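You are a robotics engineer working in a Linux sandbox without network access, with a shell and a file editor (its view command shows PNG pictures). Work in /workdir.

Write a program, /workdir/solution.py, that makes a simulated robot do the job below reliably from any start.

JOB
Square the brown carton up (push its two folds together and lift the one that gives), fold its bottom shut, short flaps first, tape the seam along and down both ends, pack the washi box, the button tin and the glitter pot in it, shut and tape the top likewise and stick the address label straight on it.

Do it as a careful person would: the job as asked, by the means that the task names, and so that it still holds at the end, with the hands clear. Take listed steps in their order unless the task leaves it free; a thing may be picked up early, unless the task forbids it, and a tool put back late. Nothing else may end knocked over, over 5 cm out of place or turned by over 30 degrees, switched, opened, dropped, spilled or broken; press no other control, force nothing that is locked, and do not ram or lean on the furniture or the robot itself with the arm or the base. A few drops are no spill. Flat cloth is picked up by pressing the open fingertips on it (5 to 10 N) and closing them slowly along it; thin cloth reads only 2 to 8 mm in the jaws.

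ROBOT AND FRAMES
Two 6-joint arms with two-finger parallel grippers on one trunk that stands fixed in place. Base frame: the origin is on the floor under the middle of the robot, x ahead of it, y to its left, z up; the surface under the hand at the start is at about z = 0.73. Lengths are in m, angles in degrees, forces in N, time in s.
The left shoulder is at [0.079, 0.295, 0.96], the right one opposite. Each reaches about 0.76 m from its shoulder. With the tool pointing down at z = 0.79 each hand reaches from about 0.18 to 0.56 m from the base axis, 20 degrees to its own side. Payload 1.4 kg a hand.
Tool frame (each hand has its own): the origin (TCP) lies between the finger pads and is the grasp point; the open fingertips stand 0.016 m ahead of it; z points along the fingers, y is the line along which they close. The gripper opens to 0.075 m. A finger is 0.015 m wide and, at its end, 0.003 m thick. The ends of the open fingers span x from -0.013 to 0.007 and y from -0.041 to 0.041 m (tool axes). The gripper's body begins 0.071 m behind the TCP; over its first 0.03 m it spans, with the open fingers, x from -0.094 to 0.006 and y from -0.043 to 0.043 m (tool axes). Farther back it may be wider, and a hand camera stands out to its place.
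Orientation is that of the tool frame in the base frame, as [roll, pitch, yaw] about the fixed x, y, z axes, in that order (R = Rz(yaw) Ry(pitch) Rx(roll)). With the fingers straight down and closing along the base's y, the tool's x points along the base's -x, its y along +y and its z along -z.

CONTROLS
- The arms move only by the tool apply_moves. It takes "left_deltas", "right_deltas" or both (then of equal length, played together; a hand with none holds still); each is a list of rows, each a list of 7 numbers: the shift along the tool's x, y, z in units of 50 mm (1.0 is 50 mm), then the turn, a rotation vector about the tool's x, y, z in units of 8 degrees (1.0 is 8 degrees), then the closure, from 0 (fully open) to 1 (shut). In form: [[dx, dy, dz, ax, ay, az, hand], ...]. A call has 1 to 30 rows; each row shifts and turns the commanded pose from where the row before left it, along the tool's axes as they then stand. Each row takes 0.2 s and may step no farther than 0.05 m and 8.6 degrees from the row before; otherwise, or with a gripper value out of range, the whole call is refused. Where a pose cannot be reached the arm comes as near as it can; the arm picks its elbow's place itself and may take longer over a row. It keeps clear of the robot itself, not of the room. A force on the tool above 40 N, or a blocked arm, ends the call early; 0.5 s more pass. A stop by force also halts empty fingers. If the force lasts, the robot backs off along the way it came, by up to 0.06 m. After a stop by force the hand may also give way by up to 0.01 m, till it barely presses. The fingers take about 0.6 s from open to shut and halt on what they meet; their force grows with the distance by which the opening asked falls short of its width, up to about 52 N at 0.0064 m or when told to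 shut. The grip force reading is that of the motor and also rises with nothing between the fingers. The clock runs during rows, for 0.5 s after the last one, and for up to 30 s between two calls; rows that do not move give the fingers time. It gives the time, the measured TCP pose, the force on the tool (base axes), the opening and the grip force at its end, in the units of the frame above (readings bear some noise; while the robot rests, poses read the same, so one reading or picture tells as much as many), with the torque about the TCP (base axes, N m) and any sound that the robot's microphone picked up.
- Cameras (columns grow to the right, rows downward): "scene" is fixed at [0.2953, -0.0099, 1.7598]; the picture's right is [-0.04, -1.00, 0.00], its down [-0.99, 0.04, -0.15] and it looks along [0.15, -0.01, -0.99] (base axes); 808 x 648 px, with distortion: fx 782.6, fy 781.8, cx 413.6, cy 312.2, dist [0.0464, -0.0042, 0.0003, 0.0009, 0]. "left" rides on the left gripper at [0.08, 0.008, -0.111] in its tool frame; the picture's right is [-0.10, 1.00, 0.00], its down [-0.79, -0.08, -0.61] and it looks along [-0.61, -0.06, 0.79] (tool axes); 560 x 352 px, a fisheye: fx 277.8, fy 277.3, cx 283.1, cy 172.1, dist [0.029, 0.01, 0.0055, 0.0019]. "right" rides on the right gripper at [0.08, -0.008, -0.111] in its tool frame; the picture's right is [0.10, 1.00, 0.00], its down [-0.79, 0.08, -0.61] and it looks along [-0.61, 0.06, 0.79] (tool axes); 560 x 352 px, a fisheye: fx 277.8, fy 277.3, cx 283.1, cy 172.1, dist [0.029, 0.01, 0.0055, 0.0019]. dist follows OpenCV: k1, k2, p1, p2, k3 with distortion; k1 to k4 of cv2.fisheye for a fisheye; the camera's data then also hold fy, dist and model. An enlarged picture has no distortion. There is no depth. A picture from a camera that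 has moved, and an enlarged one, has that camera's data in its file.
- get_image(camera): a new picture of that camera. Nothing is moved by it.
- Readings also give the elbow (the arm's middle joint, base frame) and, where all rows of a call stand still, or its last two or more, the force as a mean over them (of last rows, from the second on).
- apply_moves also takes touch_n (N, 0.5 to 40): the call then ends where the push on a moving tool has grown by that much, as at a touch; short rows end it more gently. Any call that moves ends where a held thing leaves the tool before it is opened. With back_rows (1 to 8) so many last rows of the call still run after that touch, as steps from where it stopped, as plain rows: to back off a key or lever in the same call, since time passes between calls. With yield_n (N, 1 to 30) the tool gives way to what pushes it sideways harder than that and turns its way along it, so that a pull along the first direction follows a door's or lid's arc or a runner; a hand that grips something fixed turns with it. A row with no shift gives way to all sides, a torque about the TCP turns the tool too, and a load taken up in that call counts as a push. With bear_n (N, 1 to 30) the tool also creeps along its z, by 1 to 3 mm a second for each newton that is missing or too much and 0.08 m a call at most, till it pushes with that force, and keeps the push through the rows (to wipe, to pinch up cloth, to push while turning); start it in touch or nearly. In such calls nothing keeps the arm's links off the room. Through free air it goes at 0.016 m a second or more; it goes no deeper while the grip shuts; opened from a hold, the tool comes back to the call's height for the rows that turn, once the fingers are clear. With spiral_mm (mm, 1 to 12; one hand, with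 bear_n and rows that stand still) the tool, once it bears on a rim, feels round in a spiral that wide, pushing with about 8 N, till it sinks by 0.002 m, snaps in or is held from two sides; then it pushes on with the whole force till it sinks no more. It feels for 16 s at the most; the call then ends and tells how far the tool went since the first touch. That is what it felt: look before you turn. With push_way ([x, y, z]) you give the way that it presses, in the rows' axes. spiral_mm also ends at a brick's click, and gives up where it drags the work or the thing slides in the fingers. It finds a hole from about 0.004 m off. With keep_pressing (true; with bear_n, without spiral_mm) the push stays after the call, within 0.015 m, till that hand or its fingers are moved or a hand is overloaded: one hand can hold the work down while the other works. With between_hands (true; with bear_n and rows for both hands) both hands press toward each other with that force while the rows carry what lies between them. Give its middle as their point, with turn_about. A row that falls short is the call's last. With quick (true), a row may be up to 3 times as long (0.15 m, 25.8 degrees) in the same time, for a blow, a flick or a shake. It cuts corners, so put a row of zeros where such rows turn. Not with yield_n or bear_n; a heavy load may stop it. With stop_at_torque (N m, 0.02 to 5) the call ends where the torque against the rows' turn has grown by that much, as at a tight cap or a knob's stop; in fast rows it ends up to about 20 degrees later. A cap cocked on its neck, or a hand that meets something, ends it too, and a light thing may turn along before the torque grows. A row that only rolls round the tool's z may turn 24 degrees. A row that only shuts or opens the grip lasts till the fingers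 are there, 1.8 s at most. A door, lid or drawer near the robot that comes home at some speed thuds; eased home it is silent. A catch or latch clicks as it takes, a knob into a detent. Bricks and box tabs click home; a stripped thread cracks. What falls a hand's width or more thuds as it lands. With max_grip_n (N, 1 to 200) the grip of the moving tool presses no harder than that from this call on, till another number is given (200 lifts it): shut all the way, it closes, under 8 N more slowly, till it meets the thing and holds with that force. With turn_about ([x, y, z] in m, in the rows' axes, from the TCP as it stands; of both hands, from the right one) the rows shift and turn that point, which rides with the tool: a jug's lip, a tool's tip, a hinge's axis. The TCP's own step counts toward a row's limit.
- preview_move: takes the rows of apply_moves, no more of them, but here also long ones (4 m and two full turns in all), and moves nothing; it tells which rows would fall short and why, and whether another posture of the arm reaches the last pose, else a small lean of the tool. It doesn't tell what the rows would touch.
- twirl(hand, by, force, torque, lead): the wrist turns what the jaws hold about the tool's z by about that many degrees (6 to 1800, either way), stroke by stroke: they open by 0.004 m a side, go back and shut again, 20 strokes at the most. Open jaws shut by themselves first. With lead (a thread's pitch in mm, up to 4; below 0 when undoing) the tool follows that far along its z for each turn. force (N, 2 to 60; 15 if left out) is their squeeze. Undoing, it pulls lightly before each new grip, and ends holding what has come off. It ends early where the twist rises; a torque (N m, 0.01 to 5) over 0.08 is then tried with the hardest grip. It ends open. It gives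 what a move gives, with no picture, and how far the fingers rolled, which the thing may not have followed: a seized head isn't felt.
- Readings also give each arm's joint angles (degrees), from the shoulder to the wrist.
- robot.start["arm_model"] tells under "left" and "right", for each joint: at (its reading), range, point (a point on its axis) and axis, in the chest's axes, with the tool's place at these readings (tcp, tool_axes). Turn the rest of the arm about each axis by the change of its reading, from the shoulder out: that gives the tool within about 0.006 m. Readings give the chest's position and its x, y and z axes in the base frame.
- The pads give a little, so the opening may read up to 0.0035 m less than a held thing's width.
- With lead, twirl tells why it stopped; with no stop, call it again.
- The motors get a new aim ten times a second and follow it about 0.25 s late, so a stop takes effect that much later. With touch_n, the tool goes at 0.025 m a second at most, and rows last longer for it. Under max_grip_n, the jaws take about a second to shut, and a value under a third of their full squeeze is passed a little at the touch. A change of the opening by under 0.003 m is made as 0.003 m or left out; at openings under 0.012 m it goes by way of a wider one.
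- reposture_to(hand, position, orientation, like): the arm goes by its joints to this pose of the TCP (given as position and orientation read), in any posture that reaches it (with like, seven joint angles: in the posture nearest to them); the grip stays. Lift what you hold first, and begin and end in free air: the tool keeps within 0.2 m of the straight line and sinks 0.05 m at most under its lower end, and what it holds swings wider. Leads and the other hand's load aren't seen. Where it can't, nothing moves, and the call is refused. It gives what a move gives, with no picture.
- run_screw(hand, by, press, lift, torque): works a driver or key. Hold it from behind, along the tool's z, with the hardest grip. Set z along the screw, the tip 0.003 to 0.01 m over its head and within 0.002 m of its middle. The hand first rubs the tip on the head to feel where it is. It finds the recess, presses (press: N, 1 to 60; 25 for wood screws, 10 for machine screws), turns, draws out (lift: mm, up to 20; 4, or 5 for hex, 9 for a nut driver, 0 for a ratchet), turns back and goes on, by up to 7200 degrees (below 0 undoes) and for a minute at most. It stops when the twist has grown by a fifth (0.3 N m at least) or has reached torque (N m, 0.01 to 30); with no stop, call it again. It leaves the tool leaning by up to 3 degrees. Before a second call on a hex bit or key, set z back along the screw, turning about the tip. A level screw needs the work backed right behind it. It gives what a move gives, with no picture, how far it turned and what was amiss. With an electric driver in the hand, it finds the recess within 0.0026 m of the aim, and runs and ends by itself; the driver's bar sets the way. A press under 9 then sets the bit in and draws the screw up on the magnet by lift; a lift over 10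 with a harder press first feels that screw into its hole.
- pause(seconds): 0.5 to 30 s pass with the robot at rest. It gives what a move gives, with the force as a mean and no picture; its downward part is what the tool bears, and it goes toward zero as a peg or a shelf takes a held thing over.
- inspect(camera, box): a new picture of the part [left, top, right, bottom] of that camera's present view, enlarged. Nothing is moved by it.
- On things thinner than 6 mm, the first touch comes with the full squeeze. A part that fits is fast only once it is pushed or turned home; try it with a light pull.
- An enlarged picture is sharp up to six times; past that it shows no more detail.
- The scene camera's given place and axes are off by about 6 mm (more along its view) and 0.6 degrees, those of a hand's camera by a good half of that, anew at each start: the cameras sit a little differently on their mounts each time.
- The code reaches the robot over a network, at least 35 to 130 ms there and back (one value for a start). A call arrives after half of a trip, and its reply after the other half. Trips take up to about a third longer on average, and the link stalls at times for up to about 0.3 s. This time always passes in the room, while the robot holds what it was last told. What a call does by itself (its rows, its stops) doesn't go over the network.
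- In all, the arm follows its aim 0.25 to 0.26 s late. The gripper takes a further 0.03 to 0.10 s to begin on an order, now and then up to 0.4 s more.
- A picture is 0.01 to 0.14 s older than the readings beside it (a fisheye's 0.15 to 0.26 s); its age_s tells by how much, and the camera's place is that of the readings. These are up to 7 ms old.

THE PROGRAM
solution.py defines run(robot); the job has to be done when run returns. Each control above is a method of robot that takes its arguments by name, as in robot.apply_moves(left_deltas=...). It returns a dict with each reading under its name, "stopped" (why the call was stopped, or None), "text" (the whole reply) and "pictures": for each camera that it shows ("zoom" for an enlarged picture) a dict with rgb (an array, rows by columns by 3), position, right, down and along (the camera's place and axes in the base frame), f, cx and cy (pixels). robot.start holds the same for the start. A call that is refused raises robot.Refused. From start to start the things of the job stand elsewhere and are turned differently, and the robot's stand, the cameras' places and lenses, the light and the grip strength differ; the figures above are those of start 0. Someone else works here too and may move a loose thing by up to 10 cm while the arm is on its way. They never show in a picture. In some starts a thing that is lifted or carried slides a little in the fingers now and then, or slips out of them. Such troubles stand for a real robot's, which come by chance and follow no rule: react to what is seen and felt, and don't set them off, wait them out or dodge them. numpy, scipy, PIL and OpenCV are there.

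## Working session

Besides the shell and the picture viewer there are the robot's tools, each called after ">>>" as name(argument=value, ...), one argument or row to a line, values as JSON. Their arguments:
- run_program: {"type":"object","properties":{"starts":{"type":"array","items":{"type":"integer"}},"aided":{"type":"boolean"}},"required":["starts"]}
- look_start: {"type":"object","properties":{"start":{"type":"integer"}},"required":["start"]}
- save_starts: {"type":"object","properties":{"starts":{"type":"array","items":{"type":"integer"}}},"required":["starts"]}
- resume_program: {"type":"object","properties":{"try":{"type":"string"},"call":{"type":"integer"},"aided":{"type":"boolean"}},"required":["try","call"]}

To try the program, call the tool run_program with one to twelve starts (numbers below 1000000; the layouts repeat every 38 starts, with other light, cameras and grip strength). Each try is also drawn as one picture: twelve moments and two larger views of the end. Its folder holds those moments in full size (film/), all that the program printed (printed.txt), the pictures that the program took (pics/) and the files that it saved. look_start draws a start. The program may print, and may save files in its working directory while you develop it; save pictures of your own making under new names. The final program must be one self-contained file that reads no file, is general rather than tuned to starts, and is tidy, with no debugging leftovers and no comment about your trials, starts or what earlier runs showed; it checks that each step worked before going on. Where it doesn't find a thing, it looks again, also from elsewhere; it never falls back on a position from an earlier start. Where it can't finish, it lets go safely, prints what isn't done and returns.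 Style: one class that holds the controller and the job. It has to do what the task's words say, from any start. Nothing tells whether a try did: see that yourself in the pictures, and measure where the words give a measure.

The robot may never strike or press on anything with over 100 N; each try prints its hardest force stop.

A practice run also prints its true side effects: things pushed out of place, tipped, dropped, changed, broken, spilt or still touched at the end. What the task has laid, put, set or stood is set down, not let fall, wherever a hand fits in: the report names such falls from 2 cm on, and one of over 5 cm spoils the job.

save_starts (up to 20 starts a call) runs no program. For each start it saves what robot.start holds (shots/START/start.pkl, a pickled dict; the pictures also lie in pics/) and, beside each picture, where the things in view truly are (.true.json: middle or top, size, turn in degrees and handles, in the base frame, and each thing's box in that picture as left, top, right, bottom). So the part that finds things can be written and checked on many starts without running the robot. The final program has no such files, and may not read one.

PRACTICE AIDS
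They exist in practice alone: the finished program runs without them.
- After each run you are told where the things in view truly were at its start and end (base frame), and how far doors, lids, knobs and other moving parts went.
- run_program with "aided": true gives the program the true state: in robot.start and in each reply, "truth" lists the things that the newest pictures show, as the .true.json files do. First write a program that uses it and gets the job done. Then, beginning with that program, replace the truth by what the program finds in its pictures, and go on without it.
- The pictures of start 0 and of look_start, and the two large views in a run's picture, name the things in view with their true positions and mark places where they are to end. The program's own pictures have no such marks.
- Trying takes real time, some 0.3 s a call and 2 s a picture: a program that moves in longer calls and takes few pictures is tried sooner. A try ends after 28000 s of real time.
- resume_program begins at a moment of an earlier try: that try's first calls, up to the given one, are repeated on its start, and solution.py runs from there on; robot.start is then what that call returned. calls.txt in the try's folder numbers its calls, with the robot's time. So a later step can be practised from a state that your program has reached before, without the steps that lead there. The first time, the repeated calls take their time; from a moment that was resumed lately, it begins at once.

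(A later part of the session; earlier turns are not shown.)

>>> run_program(
  starts=[175,213,184,189,185,186,193,196,197,198,199,200],
  aided=true,
)

```text
start 175: the program ran to its end; ended at 953 s after 486 calls; force stops 0; side effects: none; picture: runs/136_start175/film.png
truly, at the start (base frame, m): brown carton middle [0.484, -0.195, 0.732], turned -90.0 degrees; washi box middle [0.744, 0.171, 0.75], turned 117.0 degrees; brown carton inside top [0.441, -0.195, 0.813], turned -90.0 degrees; button tin middle [0.693, 0.09, 0.752], turned 130.0 degrees; glitter pot middle [0.648, 0.167, 0.761], turned 120.0 degrees; address label middle [0.57, 0.07, 0.811], turned 120.0 degrees; label feeder middle [0.547, 0.057, 0.773], turned 120.0 degrees; brown carton left bottom flap middle [0.399, -0.165, 0.738], turned to 0.0 degrees (shut 90.0, open 0.0); brown carton front bottom flap middle [0.395, -0.195, 0.732], turned to 0.0 degrees (shut 90.0, open 0.0); brown carton left wall middle [0.484, -0.165, 0.738], turned to 2.0 degrees (shut 90.0, open 0.0); brown carton back bottom flap middle [0.395, -0.355, 0.741], turned to 0.0 degrees (shut 90.0, open 0.0); card mat middle [0.632, 0.106, 0.733], turned 120.0 degrees; brown carton back wall middle [0.484, -0.355, 0.741], turned to 178.0 degrees (shut 90.0, open 0.0); brown carton left top flap middle [0.568, -0.165, 0.738], turned to 0.0 degrees (shut 90.0, open 0.0); brown carton front top flap middle [0.572, -0.195, 0.732], turned to 0.0 degrees (shut 90.0, open 0.0); brown carton back top flap middle [0.572, -0.355, 0.741], turned to 0.0 degrees (shut 90.0, open 0.0)
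truly, at the end (base frame, m): brown carton middle [0.531, -0.34, 0.78], turned -91.0 degrees; washi box middle [0.727, 0.043, 0.748], turned 167.0 degrees; brown carton inside top [0.448, -0.339, 0.74], turned -91.0 degrees; button tin middle [0.431, -0.276, 0.756], turned -173.0 degrees; glitter pot middle [0.49, -0.34, 0.758], turned -72.0 degrees; address label middle [0.57, 0.07, 0.811], turned 120.0 degrees
truly, parts that move: brown carton left bottom flap turns from 90 (shut) to 0 (open) degrees: 0 at the start, 0 to 160.3 on the way, 89.8 at the end; brown carton front bottom flap turns from 90 (shut) to 0 (open) degrees: 0 at the start, -3.1 to 90.4 on the way, 88.1 at the end; brown carton left wall turns from 90 (shut) to 0 (open) degrees: 2 at the start, 2 to 135 on the way, 88.1 at the end; brown carton back bottom flap turns from 90 (shut) to 0 (open) degrees: 0 at the start, -13.4 to 90.4 on the way, 90.1 at the end; brown carton back wall turns from 90 (shut) to 0 (open) degrees: 178 at the start, 45 to 178 on the way, 91.9 at the end; brown carton left top flap turns from 90 (shut) to 0 (open) degrees: 0 at the start, 0 to 3.2 on the way, 0.1 at the end; brown carton front top flap turns from 90 (shut) to 0 (open) degrees: 0 at the start, -1.4 to 0.7 on the way, 0.6 at the end; brown carton back top flap turns from 90 (shut) to 0 (open) degrees: 0 at the start, -0.7 to 2.1 on the way, -0 at the end
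STOP the washi box is out of reach

start 213: the program ran to its end; ended at 593 s after 284 calls; force stops 0; side effects: none; picture: runs/136_start213/film.png
truly, at the start (base frame, m): brown carton middle [0.484, -0.195, 0.732], turned -90.0 degrees; washi box middle [0.744, 0.171, 0.75], turned 117.0 degrees; brown carton inside top [0.441, -0.195, 0.813], turned -90.0 degrees; button tin middle [0.693, 0.09, 0.752], turned 130.0 degrees; glitter pot middle [0.648, 0.167, 0.761], turned 120.0 degrees; address label middle [0.57, 0.07, 0.811], turned 120.0 degrees; brown carton left bottom flap middle [0.399, -0.165, 0.738], turned to 0.0 degrees (shut 90.0, open 0.0); brown carton front bottom flap middle [0.395, -0.195, 0.732], turned to 0.0 degrees (shut 90.0, open 0.0); label feeder middle [0.547, 0.057, 0.773], turned 120.0 degrees; brown carton left wall middle [0.484, -0.165, 0.738], turned to 2.0 degrees (shut 90.0, open 0.0); brown carton back bottom flap middle [0.395, -0.355, 0.741], turned to 0.0 degrees (shut 90.0, open 0.0); brown carton left top flap middle [0.568, -0.165, 0.738], turned to 0.0 degrees (shut 90.0, open 0.0); brown carton front top flap middle [0.572, -0.195, 0.732], turned to 0.0 degrees (shut 90.0, open 0.0); brown carton back wall middle [0.484, -0.355, 0.741], turned to 178.0 degrees (shut 90.0, open 0.0); card mat middle [0.632, 0.106, 0.733], turned 120.0 degrees; brown carton back top flap middle [0.572, -0.355, 0.741], turned to 0.0 degrees (shut 90.0, open 0.0)
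truly, at the end (base frame, m): brown carton middle [0.44, -0.2, 0.859], turned 180.0 degrees; washi box middle [0.745, 0.172, 0.75], turned 117.0 degrees; brown carton inside top [0.44, -0.282, 0.901], turned 180.0 degrees; button tin middle [0.694, 0.09, 0.752], turned 130.0 degrees; glitter pot middle [0.649, 0.168, 0.761], turned 120.0 degrees; address label middle [0.57, 0.072, 0.811], turned 120.0 degrees
truly, parts that move: brown carton left bottom flap turns from 90 (shut) to 0 (open) degrees: 0 at the start, 0 to 165.3 on the way, 99.1 at the end; brown carton front bottom flap turns from 90 (shut) to 0 (open) degrees: 0 at the start, -1.9 to 13.9 on the way, 1 at the end; brown carton left wall turns from 90 (shut) to 0 (open) degrees: 2 at the start, 2 to 135 on the way, 90.7 at the end; brown carton back bottom flap turns from 90 (shut) to 0 (open) degrees: 0 at the start, -20.8 to 90.3 on the way, 51.8 at the end; brown carton left top flap turns from 90 (shut) to 0 (open) degrees: 0 at the start, 0 to 4 on the way, 0.8 at the end; brown carton front top flap turns from 90 (shut) to 0 (open) degrees: 0 at the start, -8.5 to 1.7 on the way, 0.4 at the end; brown carton back wall turns from 90 (shut) to 0 (open) degrees: 178 at the start, 45 to 178 on the way, 89.3 at the end; brown carton back top flap turns from 90 (shut) to 0 (open) degrees: 0 at the start, -1.3 to 18.2 on the way, 7.5 at the end
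STOP folding the long flaps did not work

start 184: the program ran to its end; ended at 1328 s after 762 calls; force stops 4, the hardest at 48 N; side effects: none; picture: runs/136_start184/film.png
truly, at the start (base frame, m): brown carton middle [0.434, -0.145, 0.732], turned -90.0 degrees; washi box middle [0.524, 0.319, 0.75], turned -168.0 degrees; brown carton inside top [0.391, -0.145, 0.813], turned -90.0 degrees; button tin middle [0.589, 0.249, 0.752], turned -155.0 degrees; glitter pot middle [0.503, 0.225, 0.761], turned -165.0 degrees; address label middle [0.577, 0.124, 0.811], turned -165.0 degrees; brown carton left bottom flap middle [0.349, -0.115, 0.738], turned to 0.0 degrees (shut 90.0, open 0.0); brown carton front bottom flap middle [0.345, -0.145, 0.732], turned to 0.0 degrees (shut 90.0, open 0.0); brown carton left wall middle [0.434, -0.115, 0.738], turned to 2.0 degrees (shut 90.0, open 0.0); brown carton back bottom flap middle [0.345, -0.305, 0.741], turned to 0.0 degrees (shut 90.0, open 0.0); brown carton back wall middle [0.434, -0.305, 0.741], turned to 178.0 degrees (shut 90.0, open 0.0); brown carton left top flap middle [0.518, -0.115, 0.738], turned to 0.0 degrees (shut 90.0, open 0.0); brown carton front top flap middle [0.522, -0.145, 0.732], turned to 0.0 degrees (shut 90.0, open 0.0); label feeder middle [0.584, 0.099, 0.773], turned -165.0 degrees; card mat middle [0.558, 0.193, 0.733], turned -165.0 degrees; brown carton back top flap middle [0.522, -0.305, 0.741], turned to 0.0 degrees (shut 90.0, open 0.0)
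truly, at the end (base frame, m): brown carton middle [0.358, -0.176, 0.859], turned -75.0 degrees; washi box middle [0.524, 0.319, 0.75], turned -168.0 degrees; brown carton inside top [0.437, -0.155, 0.901], turned -75.0 degrees; button tin middle [0.589, 0.249, 0.752], turned -155.0 degrees; glitter pot middle [0.503, 0.225, 0.761], turned -165.0 degrees; address label middle [0.577, 0.124, 0.811], turned -165.0 degrees; brown carton left wall middle [0.41, -0.05, 0.859], turned to 87.6 degrees (shut 90.0, open 0.0); brown carton left bottom flap middle [0.419, -0.09, 0.904], turned to 88.9 degrees (shut 90.0, open 0.0)
truly, parts that move: brown carton left bottom flap turns from 90 (shut) to 0 (open) degrees: 0 at the start, 0 to 135.3 on the way, 88.9 at the end; brown carton front bottom flap turns from 90 (shut) to 0 (open) degrees: 0 at the start, -0.7 to 90.3 on the way, 53.3 at the end; brown carton left wall turns from 90 (shut) to 0 (open) degrees: 2 at the start, 2 to 135 on the way, 87.6 at the end; brown carton back bottom flap turns from 90 (shut) to 0 (open) degrees: 0 at the start, -20.2 to 78.5 on the way, 36.6 at the end; brown carton back wall turns from 90 (shut) to 0 (open) degrees: 178 at the start, 45 to 178 on the way, 92.4 at the end; brown carton left top flap turns from 90 (shut) to 0 (open) degrees: 0 at the start, 0 to 0 on the way, -0 at the end; brown carton front top flap turns from 90 (shut) to 0 (open) degrees: 0 at the start, -10.2 to 3.1 on the way, -1.3 at the end; brown carton back top flap turns from 90 (shut) to 0 (open) degrees: 0 at the start, -1.8 to 10.2 on the way, 1.5 at the end
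STOP taping did not work

start 189: the program ran to its end; ended at 1556 s after 826 calls; force stops 0; side effects: none; picture: runs/136_start189/film.png
truly, at the start (base frame, m): brown carton middle [0.388, -0.04, 0.732], turned -112.0 degrees; washi box middle [0.453, 0.176, 0.75], turned -15.0 degrees; brown carton inside top [0.349, -0.025, 0.813], turned -112.0 degrees; button tin middle [0.426, 0.269, 0.752], turned -2.0 degrees; glitter pot middle [0.514, 0.251, 0.761], turned -12.0 degrees; address label middle [0.493, 0.374, 0.811], turned -12.0 degrees; card mat middle [0.479, 0.304, 0.733], turned -12.0 degrees; brown carton left bottom flap middle [0.32, 0.019, 0.738], turned to 0.0 degrees (shut 90.0, open 0.0); brown carton front bottom flap middle [0.305, -0.007, 0.732], turned to 0.0 degrees (shut 90.0, open 0.0); label feeder middle [0.498, 0.4, 0.773], turned -12.0 degrees; brown carton left wall middle [0.399, -0.013, 0.738], turned to 2.0 degrees (shut 90.0, open 0.0); brown carton back bottom flap middle [0.246, -0.156, 0.741], turned to 0.0 degrees (shut 90.0, open 0.0); brown carton back wall middle [0.328, -0.189, 0.741], turned to 178.0 degrees (shut 90.0, open 0.0); brown carton right bottom flap middle [0.238, -0.185, 0.735], turned to -0.0 degrees (shut 90.0, open 0.0); brown carton right wall middle [0.317, -0.217, 0.735], turned to 2.0 degrees (shut 90.0, open 0.0); brown carton left top flap middle [0.478, -0.044, 0.738], turned to 0.0 degrees (shut 90.0, open 0.0)
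truly, at the end (base frame, m): brown carton middle [0.483, -0.111, 0.78], turned -65.0 degrees; glitter pot middle [0.379, -0.15, 0.759], turned 120.0 degrees; address label middle [0.377, -0.159, 0.83], turned -152.0 degrees; label feeder middle [0.498, 0.4, 0.773], turned -12.0 degrees; card mat middle [0.479, 0.304, 0.733], turned -12.0 degrees; brown carton left wall middle [0.361, -0.045, 0.78], turned to 89.7 degrees (shut 90.0, open 0.0); brown carton left top flap middle [0.378, -0.082, 0.824], turned to 89.9 degrees (shut 90.0, open 0.0)
truly, parts that move: brown carton left bottom flap turns from 90 (shut) to 0 (open) degrees: 0 at the start, -0.1 to 166.4 on the way, 89.7 at the end; brown carton front bottom flap turns from 90 (shut) to 0 (open) degrees: 0 at the start, -5.5 to 90.9 on the way, 90 at the end; brown carton left wall turns from 90 (shut) to 0 (open) degrees: 2 at the start, 2 to 135 on the way, 89.7 at the end; brown carton back bottom flap turns from 90 (shut) to 0 (open) degrees: 0 at the start, -19.7 to 90.8 on the way, 90 at the end; brown carton back wall turns from 90 (shut) to 0 (open) degrees: 178 at the start, 45 to 178 on the way, 90.3 at the end; brown carton right bottom flap turns from 90 (shut) to 0 (open) degrees: -0 at the start, -0 to 140.1 on the way, 89.7 at the end; brown carton right wall turns from 90 (shut) to 0 (open) degrees: 2 at the start, 2 to 135 on the way, 89.7 at the end; brown carton left top flap turns from 90 (shut) to 0 (open) degrees: 0 at the start, 0 to 113.2 on the way, 89.9 at the end

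start 185: the program ran to its end; ended at 1448 s after 732 calls; force stops 0; side effects: none; picture: runs/136_start185/film.png
truly, at the start (base frame, m): brown carton middle [0.482, -0.089, 0.732], turned -76.0 degrees; washi box middle [0.673, 0.278, 0.75], turned 117.0 degrees; brown carton inside top [0.441, -0.099, 0.813], turned -76.0 degrees; button tin middle [0.622, 0.196, 0.752], turned 130.0 degrees; glitter pot middle [0.577, 0.274, 0.761], turned 120.0 degrees; address label middle [0.498, 0.177, 0.811], turned 120.0 degrees; label feeder middle [0.476, 0.164, 0.773], turned 120.0 degrees; brown carton left bottom flap middle [0.392, -0.081, 0.738], turned to 0.0 degrees (shut 90.0, open 0.0); brown carton front bottom flap middle [0.396, -0.111, 0.732], turned to 0.0 degrees (shut 90.0, open 0.0); brown carton left wall middle [0.474, -0.06, 0.738], turned to 2.0 degrees (shut 90.0, open 0.0); brown carton back bottom flap middle [0.436, -0.266, 0.741], turned to 0.0 degrees (shut 90.0, open 0.0); card mat middle [0.561, 0.213, 0.733], turned 120.0 degrees; brown carton back wall middle [0.522, -0.244, 0.741], turned to 178.0 degrees (shut 90.0, open 0.0); brown carton left top flap middle [0.556, -0.038, 0.738], turned to 0.0 degrees (shut 90.0, open 0.0); brown carton front top flap middle [0.568, -0.067, 0.732], turned to 0.0 degrees (shut 90.0, open 0.0); brown carton back top flap middle [0.608, -0.221, 0.741], turned to 0.0 degrees (shut 90.0, open 0.0)
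truly, at the end (base frame, m): brown carton middle [0.558, -0.135, 0.78], turned -81.0 degrees; washi box middle [0.5, -0.123, 0.751], turned -81.0 degrees; brown carton inside top [0.477, -0.148, 0.738], turned -81.0 degrees; address label middle [0.446, -0.151, 0.83], turned -171.0 degrees; label feeder middle [0.476, 0.163, 0.773], turned 120.0 degrees; card mat middle [0.561, 0.212, 0.733], turned 120.0 degrees
truly, parts that move: brown carton left bottom flap turns from 90 (shut) to 0 (open) degrees: 0 at the start, 0 to 159.4 on the way, 89.7 at the end; brown carton front bottom flap turns from 90 (shut) to 0 (open) degrees: 0 at the start, -1.9 to 90.5 on the way, 90 at the end; brown carton left wall turns from 90 (shut) to 0 (open) degrees: 2 at the start, 2 to 135 on the way, 88 at the end; brown carton back bottom flap turns from 90 (shut) to 0 (open) degrees: 0 at the start, -13.1 to 90.4 on the way, 90 at the end; brown carton back wall turns from 90 (shut) to 0 (open) degrees: 178 at the start, 45 to 178 on the way, 92 at the end; brown carton left top flap turns from 90 (shut) to 0 (open) degrees: 0 at the start, 0 to 111.1 on the way, 89.9 at the end; brown carton front top flap turns from 90 (shut) to 0 (open) degrees: 0 at the start, -0.8 to 90.3 on the way, 90.2 at the end; brown carton back top flap turns from 90 (shut) to 0 (open) degrees: 0 at the start, -5.2 to 90.3 on the way, 90.2 at the end

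start 186: the program ran to its end; ended at 583 s after 286 calls; force stops 0; side effects: none; picture: runs/136_start186/film.png
truly, at the start (base frame, m): brown carton middle [0.463, -0.236, 0.732], turned -88.0 degrees; washi box middle [0.615, 0.149, 0.75], turned 87.0 degrees; brown carton inside top [0.421, -0.238, 0.813], turned -88.0 degrees; button tin middle [0.53, 0.104, 0.752], turned 100.0 degrees; glitter pot middle [0.53, 0.194, 0.761], turned 90.0 degrees; address label middle [0.413, 0.15, 0.811], turned 90.0 degrees; label feeder middle [0.387, 0.15, 0.773], turned 90.0 degrees; brown carton left bottom flap middle [0.377, -0.209, 0.738], turned to 0.0 degrees (shut 90.0, open 0.0); brown carton front bottom flap middle [0.375, -0.239, 0.732], turned to 0.0 degrees (shut 90.0, open 0.0); brown carton left wall middle [0.462, -0.206, 0.738], turned to 2.0 degrees (shut 90.0, open 0.0); card mat middle [0.485, 0.149, 0.733], turned 90.0 degrees; brown carton left top flap middle [0.547, -0.203, 0.738], turned to 0.0 degrees (shut 90.0, open 0.0); brown carton back bottom flap middle [0.38, -0.399, 0.741], turned to 0.0 degrees (shut 90.0, open 0.0); brown carton front top flap middle [0.552, -0.233, 0.732], turned to 0.0 degrees (shut 90.0, open 0.0); brown carton back wall middle [0.469, -0.396, 0.741], turned to 178.0 degrees (shut 90.0, open 0.0); brown carton back top flap middle [0.558, -0.393, 0.741], turned to 0.0 degrees (shut 90.0, open 0.0)
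truly, at the end (base frame, m): brown carton middle [0.413, -0.271, 0.858], turned -11.0 degrees; washi box middle [0.615, 0.149, 0.75], turned 87.0 degrees; brown carton inside top [0.429, -0.191, 0.901], turned -11.0 degrees; button tin middle [0.53, 0.104, 0.752], turned 100.0 degrees; glitter pot middle [0.53, 0.194, 0.761], turned 90.0 degrees; address label middle [0.413, 0.15, 0.811], turned 90.0 degrees; label feeder middle [0.387, 0.15, 0.773], turned 90.0 degrees; card mat middle [0.485, 0.149, 0.733], turned 90.0 degrees
truly, parts that move: brown carton left bottom flap turns from 90 (shut) to 0 (open) degrees: 0 at the start, 0 to 161.1 on the way, 96.6 at the end; brown carton front bottom flap turns from 90 (shut) to 0 (open) degrees: 0 at the start, 0 to 90.5 on the way, 52.7 at the end; brown carton left wall turns from 90 (shut) to 0 (open) degrees: 2 at the start, 2 to 135 on the way, 87.6 at the end; brown carton left top flap turns from 90 (shut) to 0 (open) degrees: 0 at the start, 0 to 0.1 on the way, 0.1 at the end; brown carton back bottom flap turns from 90 (shut) to 0 (open) degrees: 0 at the start, -20.7 to 15.9 on the way, 2.6 at the end; brown carton front top flap turns from 90 (shut) to 0 (open) degrees: 0 at the start, -1 to 18.4 on the way, 7.9 at the end; brown carton back wall turns from 90 (shut) to 0 (open) degrees: 178 at the start, 45 to 178 on the way, 92.4 at the end; brown carton back top flap turns from 90 (shut) to 0 (open) degrees: 0 at the start, -12.7 to 2 on the way, -0.9 at the end
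STOP folding the long flaps did not work

start 193: the program ran to its end; ended at 587 s after 278 calls; force stops 0; side effects: none; picture: runs/136_start193/film.png
truly, at the start (base frame, m): brown carton middle [0.478, -0.199, 0.732], turned -78.0 degrees; washi box middle [0.681, 0.235, 0.75], turned 132.0 degrees; brown carton inside top [0.437, -0.208, 0.813], turned -78.0 degrees; button tin middle [0.653, 0.143, 0.752], turned 145.0 degrees; glitter pot middle [0.589, 0.206, 0.761], turned 135.0 degrees; address label middle [0.539, 0.091, 0.811], turned 135.0 degrees; brown carton left bottom flap middle [0.388, -0.188, 0.738], turned to 0.0 degrees (shut 90.0, open 0.0); brown carton front bottom flap middle [0.391, -0.218, 0.732], turned to 0.0 degrees (shut 90.0, open 0.0); brown carton left wall middle [0.471, -0.17, 0.738], turned to 2.0 degrees (shut 90.0, open 0.0); brown carton back bottom flap middle [0.425, -0.375, 0.741], turned to 0.0 degrees (shut 90.0, open 0.0); brown carton left top flap middle [0.554, -0.152, 0.738], turned to 0.0 degrees (shut 90.0, open 0.0); label feeder middle [0.521, 0.073, 0.773], turned 135.0 degrees; brown carton front top flap middle [0.565, -0.18, 0.732], turned to 0.0 degrees (shut 90.0, open 0.0); brown carton back wall middle [0.512, -0.356, 0.741], turned to 178.0 degrees (shut 90.0, open 0.0); brown carton back top flap middle [0.599, -0.337, 0.741], turned to 0.0 degrees (shut 90.0, open 0.0); card mat middle [0.59, 0.143, 0.733], turned 135.0 degrees
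truly, at the end (base frame, m): brown carton middle [0.443, -0.33, 0.859], turned -6.0 degrees; washi box middle [0.681, 0.236, 0.75], turned 132.0 degrees; brown carton inside top [0.452, -0.248, 0.901], turned -6.0 degrees; button tin middle [0.653, 0.144, 0.752], turned 145.0 degrees; glitter pot middle [0.589, 0.207, 0.761], turned 135.0 degrees; address label middle [0.539, 0.093, 0.811], turned 136.0 degrees; label feeder middle [0.521, 0.074, 0.773], turned 136.0 degrees
truly, parts that move: brown carton left bottom flap turns from 90 (shut) to 0 (open) degrees: 0 at the start, 0 to 162.2 on the way, 97.1 at the end; brown carton front bottom flap turns from 90 (shut) to 0 (open) degrees: 0 at the start, -2.6 to 90.3 on the way, 51.1 at the end; brown carton left wall turns from 90 (shut) to 0 (open) degrees: 2 at the start, 2 to 135 on the way, 87.9 at the end; brown carton back bottom flap turns from 90 (shut) to 0 (open) degrees: 0 at the start, -21 to 17 on the way, 5.7 at the end; brown carton left top flap turns from 90 (shut) to 0 (open) degrees: 0 at the start, 0 to 3.9 on the way, 1.1 at the end; brown carton front top flap turns from 90 (shut) to 0 (open) degrees: 0 at the start, -1.6 to 12.3 on the way, 1.4 at the end; brown carton back wall turns from 90 (shut) to 0 (open) degrees: 178 at the start, 45 to 178 on the way, 92.1 at the end; brown carton back top flap turns from 90 (shut) to 0 (open) degrees: 0 at the start, -5.5 to 1.8 on the way, -1.2 at the end
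STOP folding the long flaps did not work

start 196: the program ran to its end; ended at 1355 s after 680 calls; force stops 7, the hardest at 44 N; side effects: none; picture: runs/136_start196/film.png
truly, at the start (base frame, m): washi box middle [0.489, 0.069, 0.75], turned 1.0 degrees; brown carton inside top [0.435, -0.102, 0.813], turned -88.0 degrees; button tin middle [0.438, 0.15, 0.752], turned 14.0 degrees; glitter pot middle [0.528, 0.157, 0.761], turned 4.0 degrees; address label middle [0.475, 0.27, 0.811], turned 4.0 degrees; brown carton left bottom flap middle [0.391, -0.074, 0.738], turned to 0.0 degrees (shut 90.0, open 0.0); brown carton front bottom flap middle [0.388, -0.104, 0.732], turned to 0.0 degrees (shut 90.0, open 0.0); brown carton back bottom flap middle [0.395, -0.264, 0.741], turned to 0.0 degrees (shut 90.0, open 0.0); brown carton left wall middle [0.476, -0.07, 0.738], turned to 2.0 degrees (shut 90.0, open 0.0); label feeder middle [0.473, 0.296, 0.773], turned 4.0 degrees; brown carton right bottom flap middle [0.4, -0.294, 0.735], turned to -0.0 degrees (shut 90.0, open 0.0); card mat middle [0.48, 0.198, 0.733], turned 4.0 degrees; brown carton back wall middle [0.484, -0.26, 0.741], turned to 178.0 degrees (shut 90.0, open 0.0); brown carton right wall middle [0.485, -0.29, 0.735], turned to 2.0 degrees (shut 90.0, open 0.0); brown carton left top flap middle [0.561, -0.067, 0.738], turned to 0.0 degrees (shut 90.0, open 0.0); brown carton front top flap middle [0.566, -0.097, 0.732], turned to 0.0 degrees (shut 90.0, open 0.0)
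truly, at the end (base frame, m): brown carton middle [0.56, -0.135, 0.78], turned -68.0 degrees; washi box middle [0.463, -0.193, 0.751], turned -69.0 degrees; brown carton inside top [0.485, -0.166, 0.738], turned -68.0 degrees; button tin middle [0.433, -0.123, 0.753], turned 14.0 degrees; glitter pot middle [0.511, -0.161, 0.759], turned 146.0 degrees; address label middle [0.475, 0.27, 0.811], turned 4.0 degrees; label feeder middle [0.473, 0.296, 0.773], turned 4.0 degrees; card mat middle [0.48, 0.198, 0.733], turned 4.0 degrees; brown carton left top flap middle [0.443, -0.066, 0.865], turned to 1.4 degrees (shut 90.0, open 0.0)
truly, parts that move: brown carton left bottom flap turns from 90 (shut) to 0 (open) degrees: 0 at the start, 0 to 168.4 on the way, 89.8 at the end; brown carton front bottom flap turns from 90 (shut) to 0 (open) degrees: 0 at the start, -4.6 to 90.4 on the way, 90.1 at the end; brown carton back bottom flap turns from 90 (shut) to 0 (open) degrees: 0 at the start, -15.6 to 90.3 on the way, 90.1 at the end; brown carton left wall turns from 90 (shut) to 0 (open) degrees: 2 at the start, 2 to 135 on the way, 88 at the end; brown carton right bottom flap turns from 90 (shut) to 0 (open) degrees: -0 at the start, -0 to 135.2 on the way, 89.8 at the end; brown carton back wall turns from 90 (shut) to 0 (open) degrees: 178 at the start, 45 to 178 on the way, 92 at the end; brown carton right wall turns from 90 (shut) to 0 (open) degrees: 2 at the start, 2 to 135 on the way, 88 at the end; brown carton left top flap turns from 90 (shut) to 0 (open) degrees: 0 at the start, 0 to 2.3 on the way, 1.4 at the end
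STOP folding the short flaps did not work

start 197: the program ran to its end; ended at 1659 s after 853 calls; force stops 0; side effects: none; picture: runs/136_start197/film.png
truly, at the start (base frame, m): brown carton middle [0.5, -0.198, 0.732], turned -92.0 degrees; washi box middle [0.453, -0.01, 0.75], turned -28.0 degrees; brown carton inside top [0.458, -0.197, 0.813], turned -92.0 degrees; button tin middle [0.449, 0.086, 0.752], turned -15.0 degrees; glitter pot middle [0.53, 0.047, 0.761], turned -25.0 degrees; address label middle [0.54, 0.172, 0.811], turned -25.0 degrees; brown carton front bottom flap middle [0.412, -0.196, 0.732], turned to 0.0 degrees (shut 90.0, open 0.0); brown carton left bottom flap middle [0.416, -0.166, 0.738], turned to 0.0 degrees (shut 90.0, open 0.0); brown carton back bottom flap middle [0.407, -0.356, 0.741], turned to 0.0 degrees (shut 90.0, open 0.0); brown carton left wall middle [0.501, -0.168, 0.738], turned to 2.0 degrees (shut 90.0, open 0.0); brown carton back wall middle [0.496, -0.358, 0.741], turned to 178.0 degrees (shut 90.0, open 0.0); brown carton left top flap middle [0.586, -0.171, 0.738], turned to 0.0 degrees (shut 90.0, open 0.0); brown carton front top flap middle [0.589, -0.201, 0.732], turned to 0.0 degrees (shut 90.0, open 0.0); brown carton back top flap middle [0.585, -0.361, 0.741], turned to 0.0 degrees (shut 90.0, open 0.0); card mat middle [0.509, 0.107, 0.733], turned -25.0 degrees; label feeder middle [0.551, 0.195, 0.773], turned -25.0 degrees
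truly, at the end (base frame, m): brown carton middle [0.485, -0.276, 0.78], turned -148.0 degrees; washi box middle [0.471, -0.221, 0.759], turned -144.0 degrees; brown carton inside top [0.442, -0.207, 0.738], turned -148.0 degrees; button tin middle [0.385, -0.272, 0.753], turned -150.0 degrees; glitter pot middle [0.427, -0.183, 0.759], turned -156.0 degrees; address label middle [0.422, -0.183, 0.83], turned -57.0 degrees; label feeder middle [0.551, 0.196, 0.773], turned -25.0 degrees; card mat middle [0.509, 0.107, 0.733], turned -25.0 degrees
truly, parts that move: brown carton front bottom flap turns from 90 (shut) to 0 (open) degrees: 0 at the start, 0 to 90.4 on the way, 90 at the end; brown carton left bottom flap turns from 90 (shut) to 0 (open) degrees: 0 at the start, 0 to 150.6 on the way, 89.7 at the end; brown carton back bottom flap turns from 90 (shut) to 0 (open) degrees: 0 at the start, -18.1 to 90.3 on the way, 90 at the end; brown carton left wall turns from 90 (shut) to 0 (open) degrees: 2 at the start, 2 to 135 on the way, 88.4 at the end; brown carton back wall turns from 90 (shut) to 0 (open) degrees: 178 at the start, 45 to 178 on the way, 91.6 at the end; brown carton left top flap turns from 90 (shut) to 0 (open) degrees: 0 at the start, 0 to 114.8 on the way, 89.9 at the end; brown carton front top flap turns from 90 (shut) to 0 (open) degrees: 0 at the start, -6.3 to 90.3 on the way, 90.1 at the end; brown carton back top flap turns from 90 (shut) to 0 (open) degrees: 0 at the start, -1.6 to 90.3 on the way, 90.2 at the end

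start 198: the program ran to its end; ended at 1411 s after 748 calls; force stops 0; side effects: none; picture: runs/136_start198/film.png
truly, at the start (base frame, m): brown carton middle [0.479, -0.084, 0.732], turned -68.0 degrees; washi box middle [0.396, 0.226, 0.75], turned -104.0 degrees; brown carton inside top [0.44, -0.1, 0.813], turned -68.0 degrees; button tin middle [0.488, 0.254, 0.752], turned -91.0 degrees; glitter pot middle [0.471, 0.165, 0.761], turned -101.0 degrees; address label middle [0.595, 0.187, 0.811], turned -101.0 degrees; brown carton left bottom flap middle [0.389, -0.088, 0.738], turned to 0.0 degrees (shut 90.0, open 0.0); brown carton front bottom flap middle [0.396, -0.118, 0.732], turned to 0.0 degrees (shut 90.0, open 0.0); brown carton left wall middle [0.467, -0.056, 0.738], turned to 2.0 degrees (shut 90.0, open 0.0); card mat middle [0.524, 0.201, 0.733], turned -101.0 degrees; brown carton back bottom flap middle [0.457, -0.266, 0.741], turned to 0.0 degrees (shut 90.0, open 0.0); label feeder middle [0.62, 0.182, 0.773], turned -101.0 degrees; brown carton back wall middle [0.539, -0.232, 0.741], turned to 178.0 degrees (shut 90.0, open 0.0); brown carton left top flap middle [0.546, -0.024, 0.738], turned to 0.0 degrees (shut 90.0, open 0.0); brown carton front top flap middle [0.561, -0.051, 0.732], turned to 0.0 degrees (shut 90.0, open 0.0); brown carton back top flap middle [0.621, -0.199, 0.741], turned to 0.0 degrees (shut 90.0, open 0.0)
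truly, at the end (base frame, m): brown carton middle [0.534, -0.098, 0.78], turned -57.0 degrees; brown carton inside top [0.465, -0.142, 0.738], turned -57.0 degrees; glitter pot middle [0.438, -0.15, 0.758], turned -171.0 degrees; address label middle [0.432, -0.167, 0.83], turned -147.0 degrees; card mat middle [0.524, 0.201, 0.733], turned -101.0 degrees
truly, parts that move: brown carton left bottom flap turns from 90 (shut) to 0 (open) degrees: 0 at the start, 0 to 144.8 on the way, 89.7 at the end; brown carton front bottom flap turns from 90 (shut) to 0 (open) degrees: 0 at the start, -3.1 to 90.3 on the way, 90 at the end; brown carton left wall turns from 90 (shut) to 0 (open) degrees: 2 at the start, 2 to 135 on the way, 88.5 at the end; brown carton back bottom flap turns from 90 (shut) to 0 (open) degrees: 0 at the start, -21.1 to 90.3 on the way, 90 at the end; brown carton back wall turns from 90 (shut) to 0 (open) degrees: 178 at the start, 45 to 178 on the way, 91.5 at the end; brown carton left top flap turns from 90 (shut) to 0 (open) degrees: 0 at the start, 0 to 111.9 on the way, 89.9 at the end; brown carton front top flap turns from 90 (shut) to 0 (open) degrees: 0 at the start, -1.9 to 90.3 on the way, 90.2 at the end; brown carton back top flap turns from 90 (shut) to 0 (open) degrees: 0 at the start, -3.8 to 90.3 on the way, 90.2 at the end

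start 199: the program ran to its end; ended at 1517 s after 776 calls; force stops 0; side effects: none; picture: runs/136_start199/film.png
truly, at the start (base frame, m): brown carton middle [0.483, -0.172, 0.732], turned -89.0 degrees; washi box middle [0.441, 0.184, 0.75], turned -113.0 degrees; brown carton inside top [0.441, -0.172, 0.813], turned -89.0 degrees; button tin middle [0.536, 0.198, 0.752], turned -100.0 degrees; glitter pot middle [0.505, 0.113, 0.761], turned -110.0 degrees; address label middle [0.631, 0.116, 0.811], turned -110.0 degrees; brown carton left bottom flap middle [0.398, -0.142, 0.738], turned to 0.0 degrees (shut 90.0, open 0.0); brown carton front bottom flap middle [0.395, -0.172, 0.732], turned to 0.0 degrees (shut 90.0, open 0.0); brown carton left wall middle [0.483, -0.142, 0.738], turned to 2.0 degrees (shut 90.0, open 0.0); brown carton back bottom flap middle [0.396, -0.332, 0.741], turned to 0.0 degrees (shut 90.0, open 0.0); brown carton back wall middle [0.485, -0.332, 0.741], turned to 178.0 degrees (shut 90.0, open 0.0); brown carton left top flap middle [0.568, -0.141, 0.738], turned to 0.0 degrees (shut 90.0, open 0.0); brown carton front top flap middle [0.572, -0.171, 0.732], turned to 0.0 degrees (shut 90.0, open 0.0); card mat middle [0.563, 0.14, 0.733], turned -110.0 degrees; brown carton back top flap middle [0.574, -0.331, 0.741], turned to 0.0 degrees (shut 90.0, open 0.0)
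truly, at the end (base frame, m): brown carton middle [0.531, -0.118, 0.78], turned -53.0 degrees; brown carton inside top [0.466, -0.167, 0.738], turned -53.0 degrees; glitter pot middle [0.446, -0.178, 0.758], turned -171.0 degrees; address label middle [0.438, -0.191, 0.83], turned -145.0 degrees
truly, parts that move: brown carton left bottom flap turns from 90 (shut) to 0 (open) degrees: 0 at the start, 0 to 146 on the way, 89.7 at the end; brown carton front bottom flap turns from 90 (shut) to 0 (open) degrees: 0 at the start, -2 to 90.3 on the way, 90 at the end; brown carton left wall turns from 90 (shut) to 0 (open) degrees: 2 at the start, 2 to 135 on the way, 91.2 at the end; brown carton back bottom flap turns from 90 (shut) to 0 (open) degrees: 0 at the start, -20 to 90.3 on the way, 90 at the end; brown carton back wall turns from 90 (shut) to 0 (open) degrees: 178 at the start, 45 to 178 on the way, 88.8 at the end; brown carton left top flap turns from 90 (shut) to 0 (open) degrees: 0 at the start, 0 to 113.3 on the way, 89.9 at the end; brown carton front top flap turns from 90 (shut) to 0 (open) degrees: 0 at the start, -5.3 to 90.3 on the way, 90.2 at the end; brown carton back top flap turns from 90 (shut) to 0 (open) degrees: 0 at the start, -4.9 to 90.3 on the way, 90.2 at the end

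start 200: the program ran to its end; ended at 1432 s after 760 calls; force stops 0; side effects: none; picture: runs/136_start200/film.png
truly, at the start (base frame, m): brown carton middle [0.505, -0.022, 0.732], turned -95.0 degrees; washi box middle [0.593, 0.149, 0.75], turned 2.0 degrees; brown carton inside top [0.463, -0.018, 0.813], turned -95.0 degrees; button tin middle [0.54, 0.229, 0.752], turned 15.0 degrees; glitter pot middle [0.63, 0.237, 0.761], turned 5.0 degrees; address label middle [0.574, 0.35, 0.811], turned 5.0 degrees; brown carton back bottom flap middle [0.402, -0.173, 0.741], turned to 0.0 degrees (shut 90.0, open 0.0); brown carton front bottom flap middle [0.416, -0.014, 0.732], turned to 0.0 degrees (shut 90.0, open 0.0); brown carton left bottom flap middle [0.423, 0.016, 0.738], turned to 0.0 degrees (shut 90.0, open 0.0); label feeder middle [0.572, 0.376, 0.773], turned 5.0 degrees; card mat middle [0.581, 0.278, 0.733], turned 5.0 degrees; brown carton back wall middle [0.49, -0.181, 0.741], turned to 178.0 degrees (shut 90.0, open 0.0); brown carton left wall middle [0.508, 0.008, 0.738], turned to 2.0 degrees (shut 90.0, open 0.0); brown carton left top flap middle [0.592, 0.0, 0.738], turned to 0.0 degrees (shut 90.0, open 0.0); brown carton back top flap middle [0.579, -0.189, 0.741], turned to 0.0 degrees (shut 90.0, open 0.0); brown carton front top flap middle [0.593, -0.03, 0.732], turned to 0.0 degrees (shut 90.0, open 0.0)
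truly, at the end (base frame, m): brown carton middle [0.507, -0.087, 0.78], turned -33.0 degrees; glitter pot middle [0.441, -0.182, 0.759], turned -41.0 degrees; address label middle [0.482, -0.123, 0.83], turned -124.0 degrees; label feeder middle [0.572, 0.376, 0.773], turned 5.0 degrees; card mat middle [0.581, 0.278, 0.733], turned 5.0 degrees
truly, parts that move: brown carton back bottom flap turns from 90 (shut) to 0 (open) degrees: 0 at the start, -20.5 to 90.3 on the way, 90 at the end; brown carton front bottom flap turns from 90 (shut) to 0 (open) degrees: 0 at the start, -3.8 to 90.4 on the way, 90 at the end; brown carton left bottom flap turns from 90 (shut) to 0 (open) degrees: 0 at the start, 0 to 151.3 on the way, 89.7 at the end; brown carton back wall turns from 90 (shut) to 0 (open) degrees: 178 at the start, 45 to 178 on the way, 91.9 at the end; brown carton left wall turns from 90 (shut) to 0 (open) degrees: 2 at the start, 2 to 135 on the way, 88.1 at the end; brown carton left top flap turns from 90 (shut) to 0 (open) degrees: 0 at the start, 0 to 112.1 on the way, 89.9 at the end; brown carton back top flap turns from 90 (shut) to 0 (open) degrees: 0 at the start, -4 to 90.3 on the way, 90.2 at the end; brown carton front top flap turns from 90 (shut) to 0 (open) degrees: 0 at the start, -1.5 to 90.3 on the way, 90.2 at the end
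```

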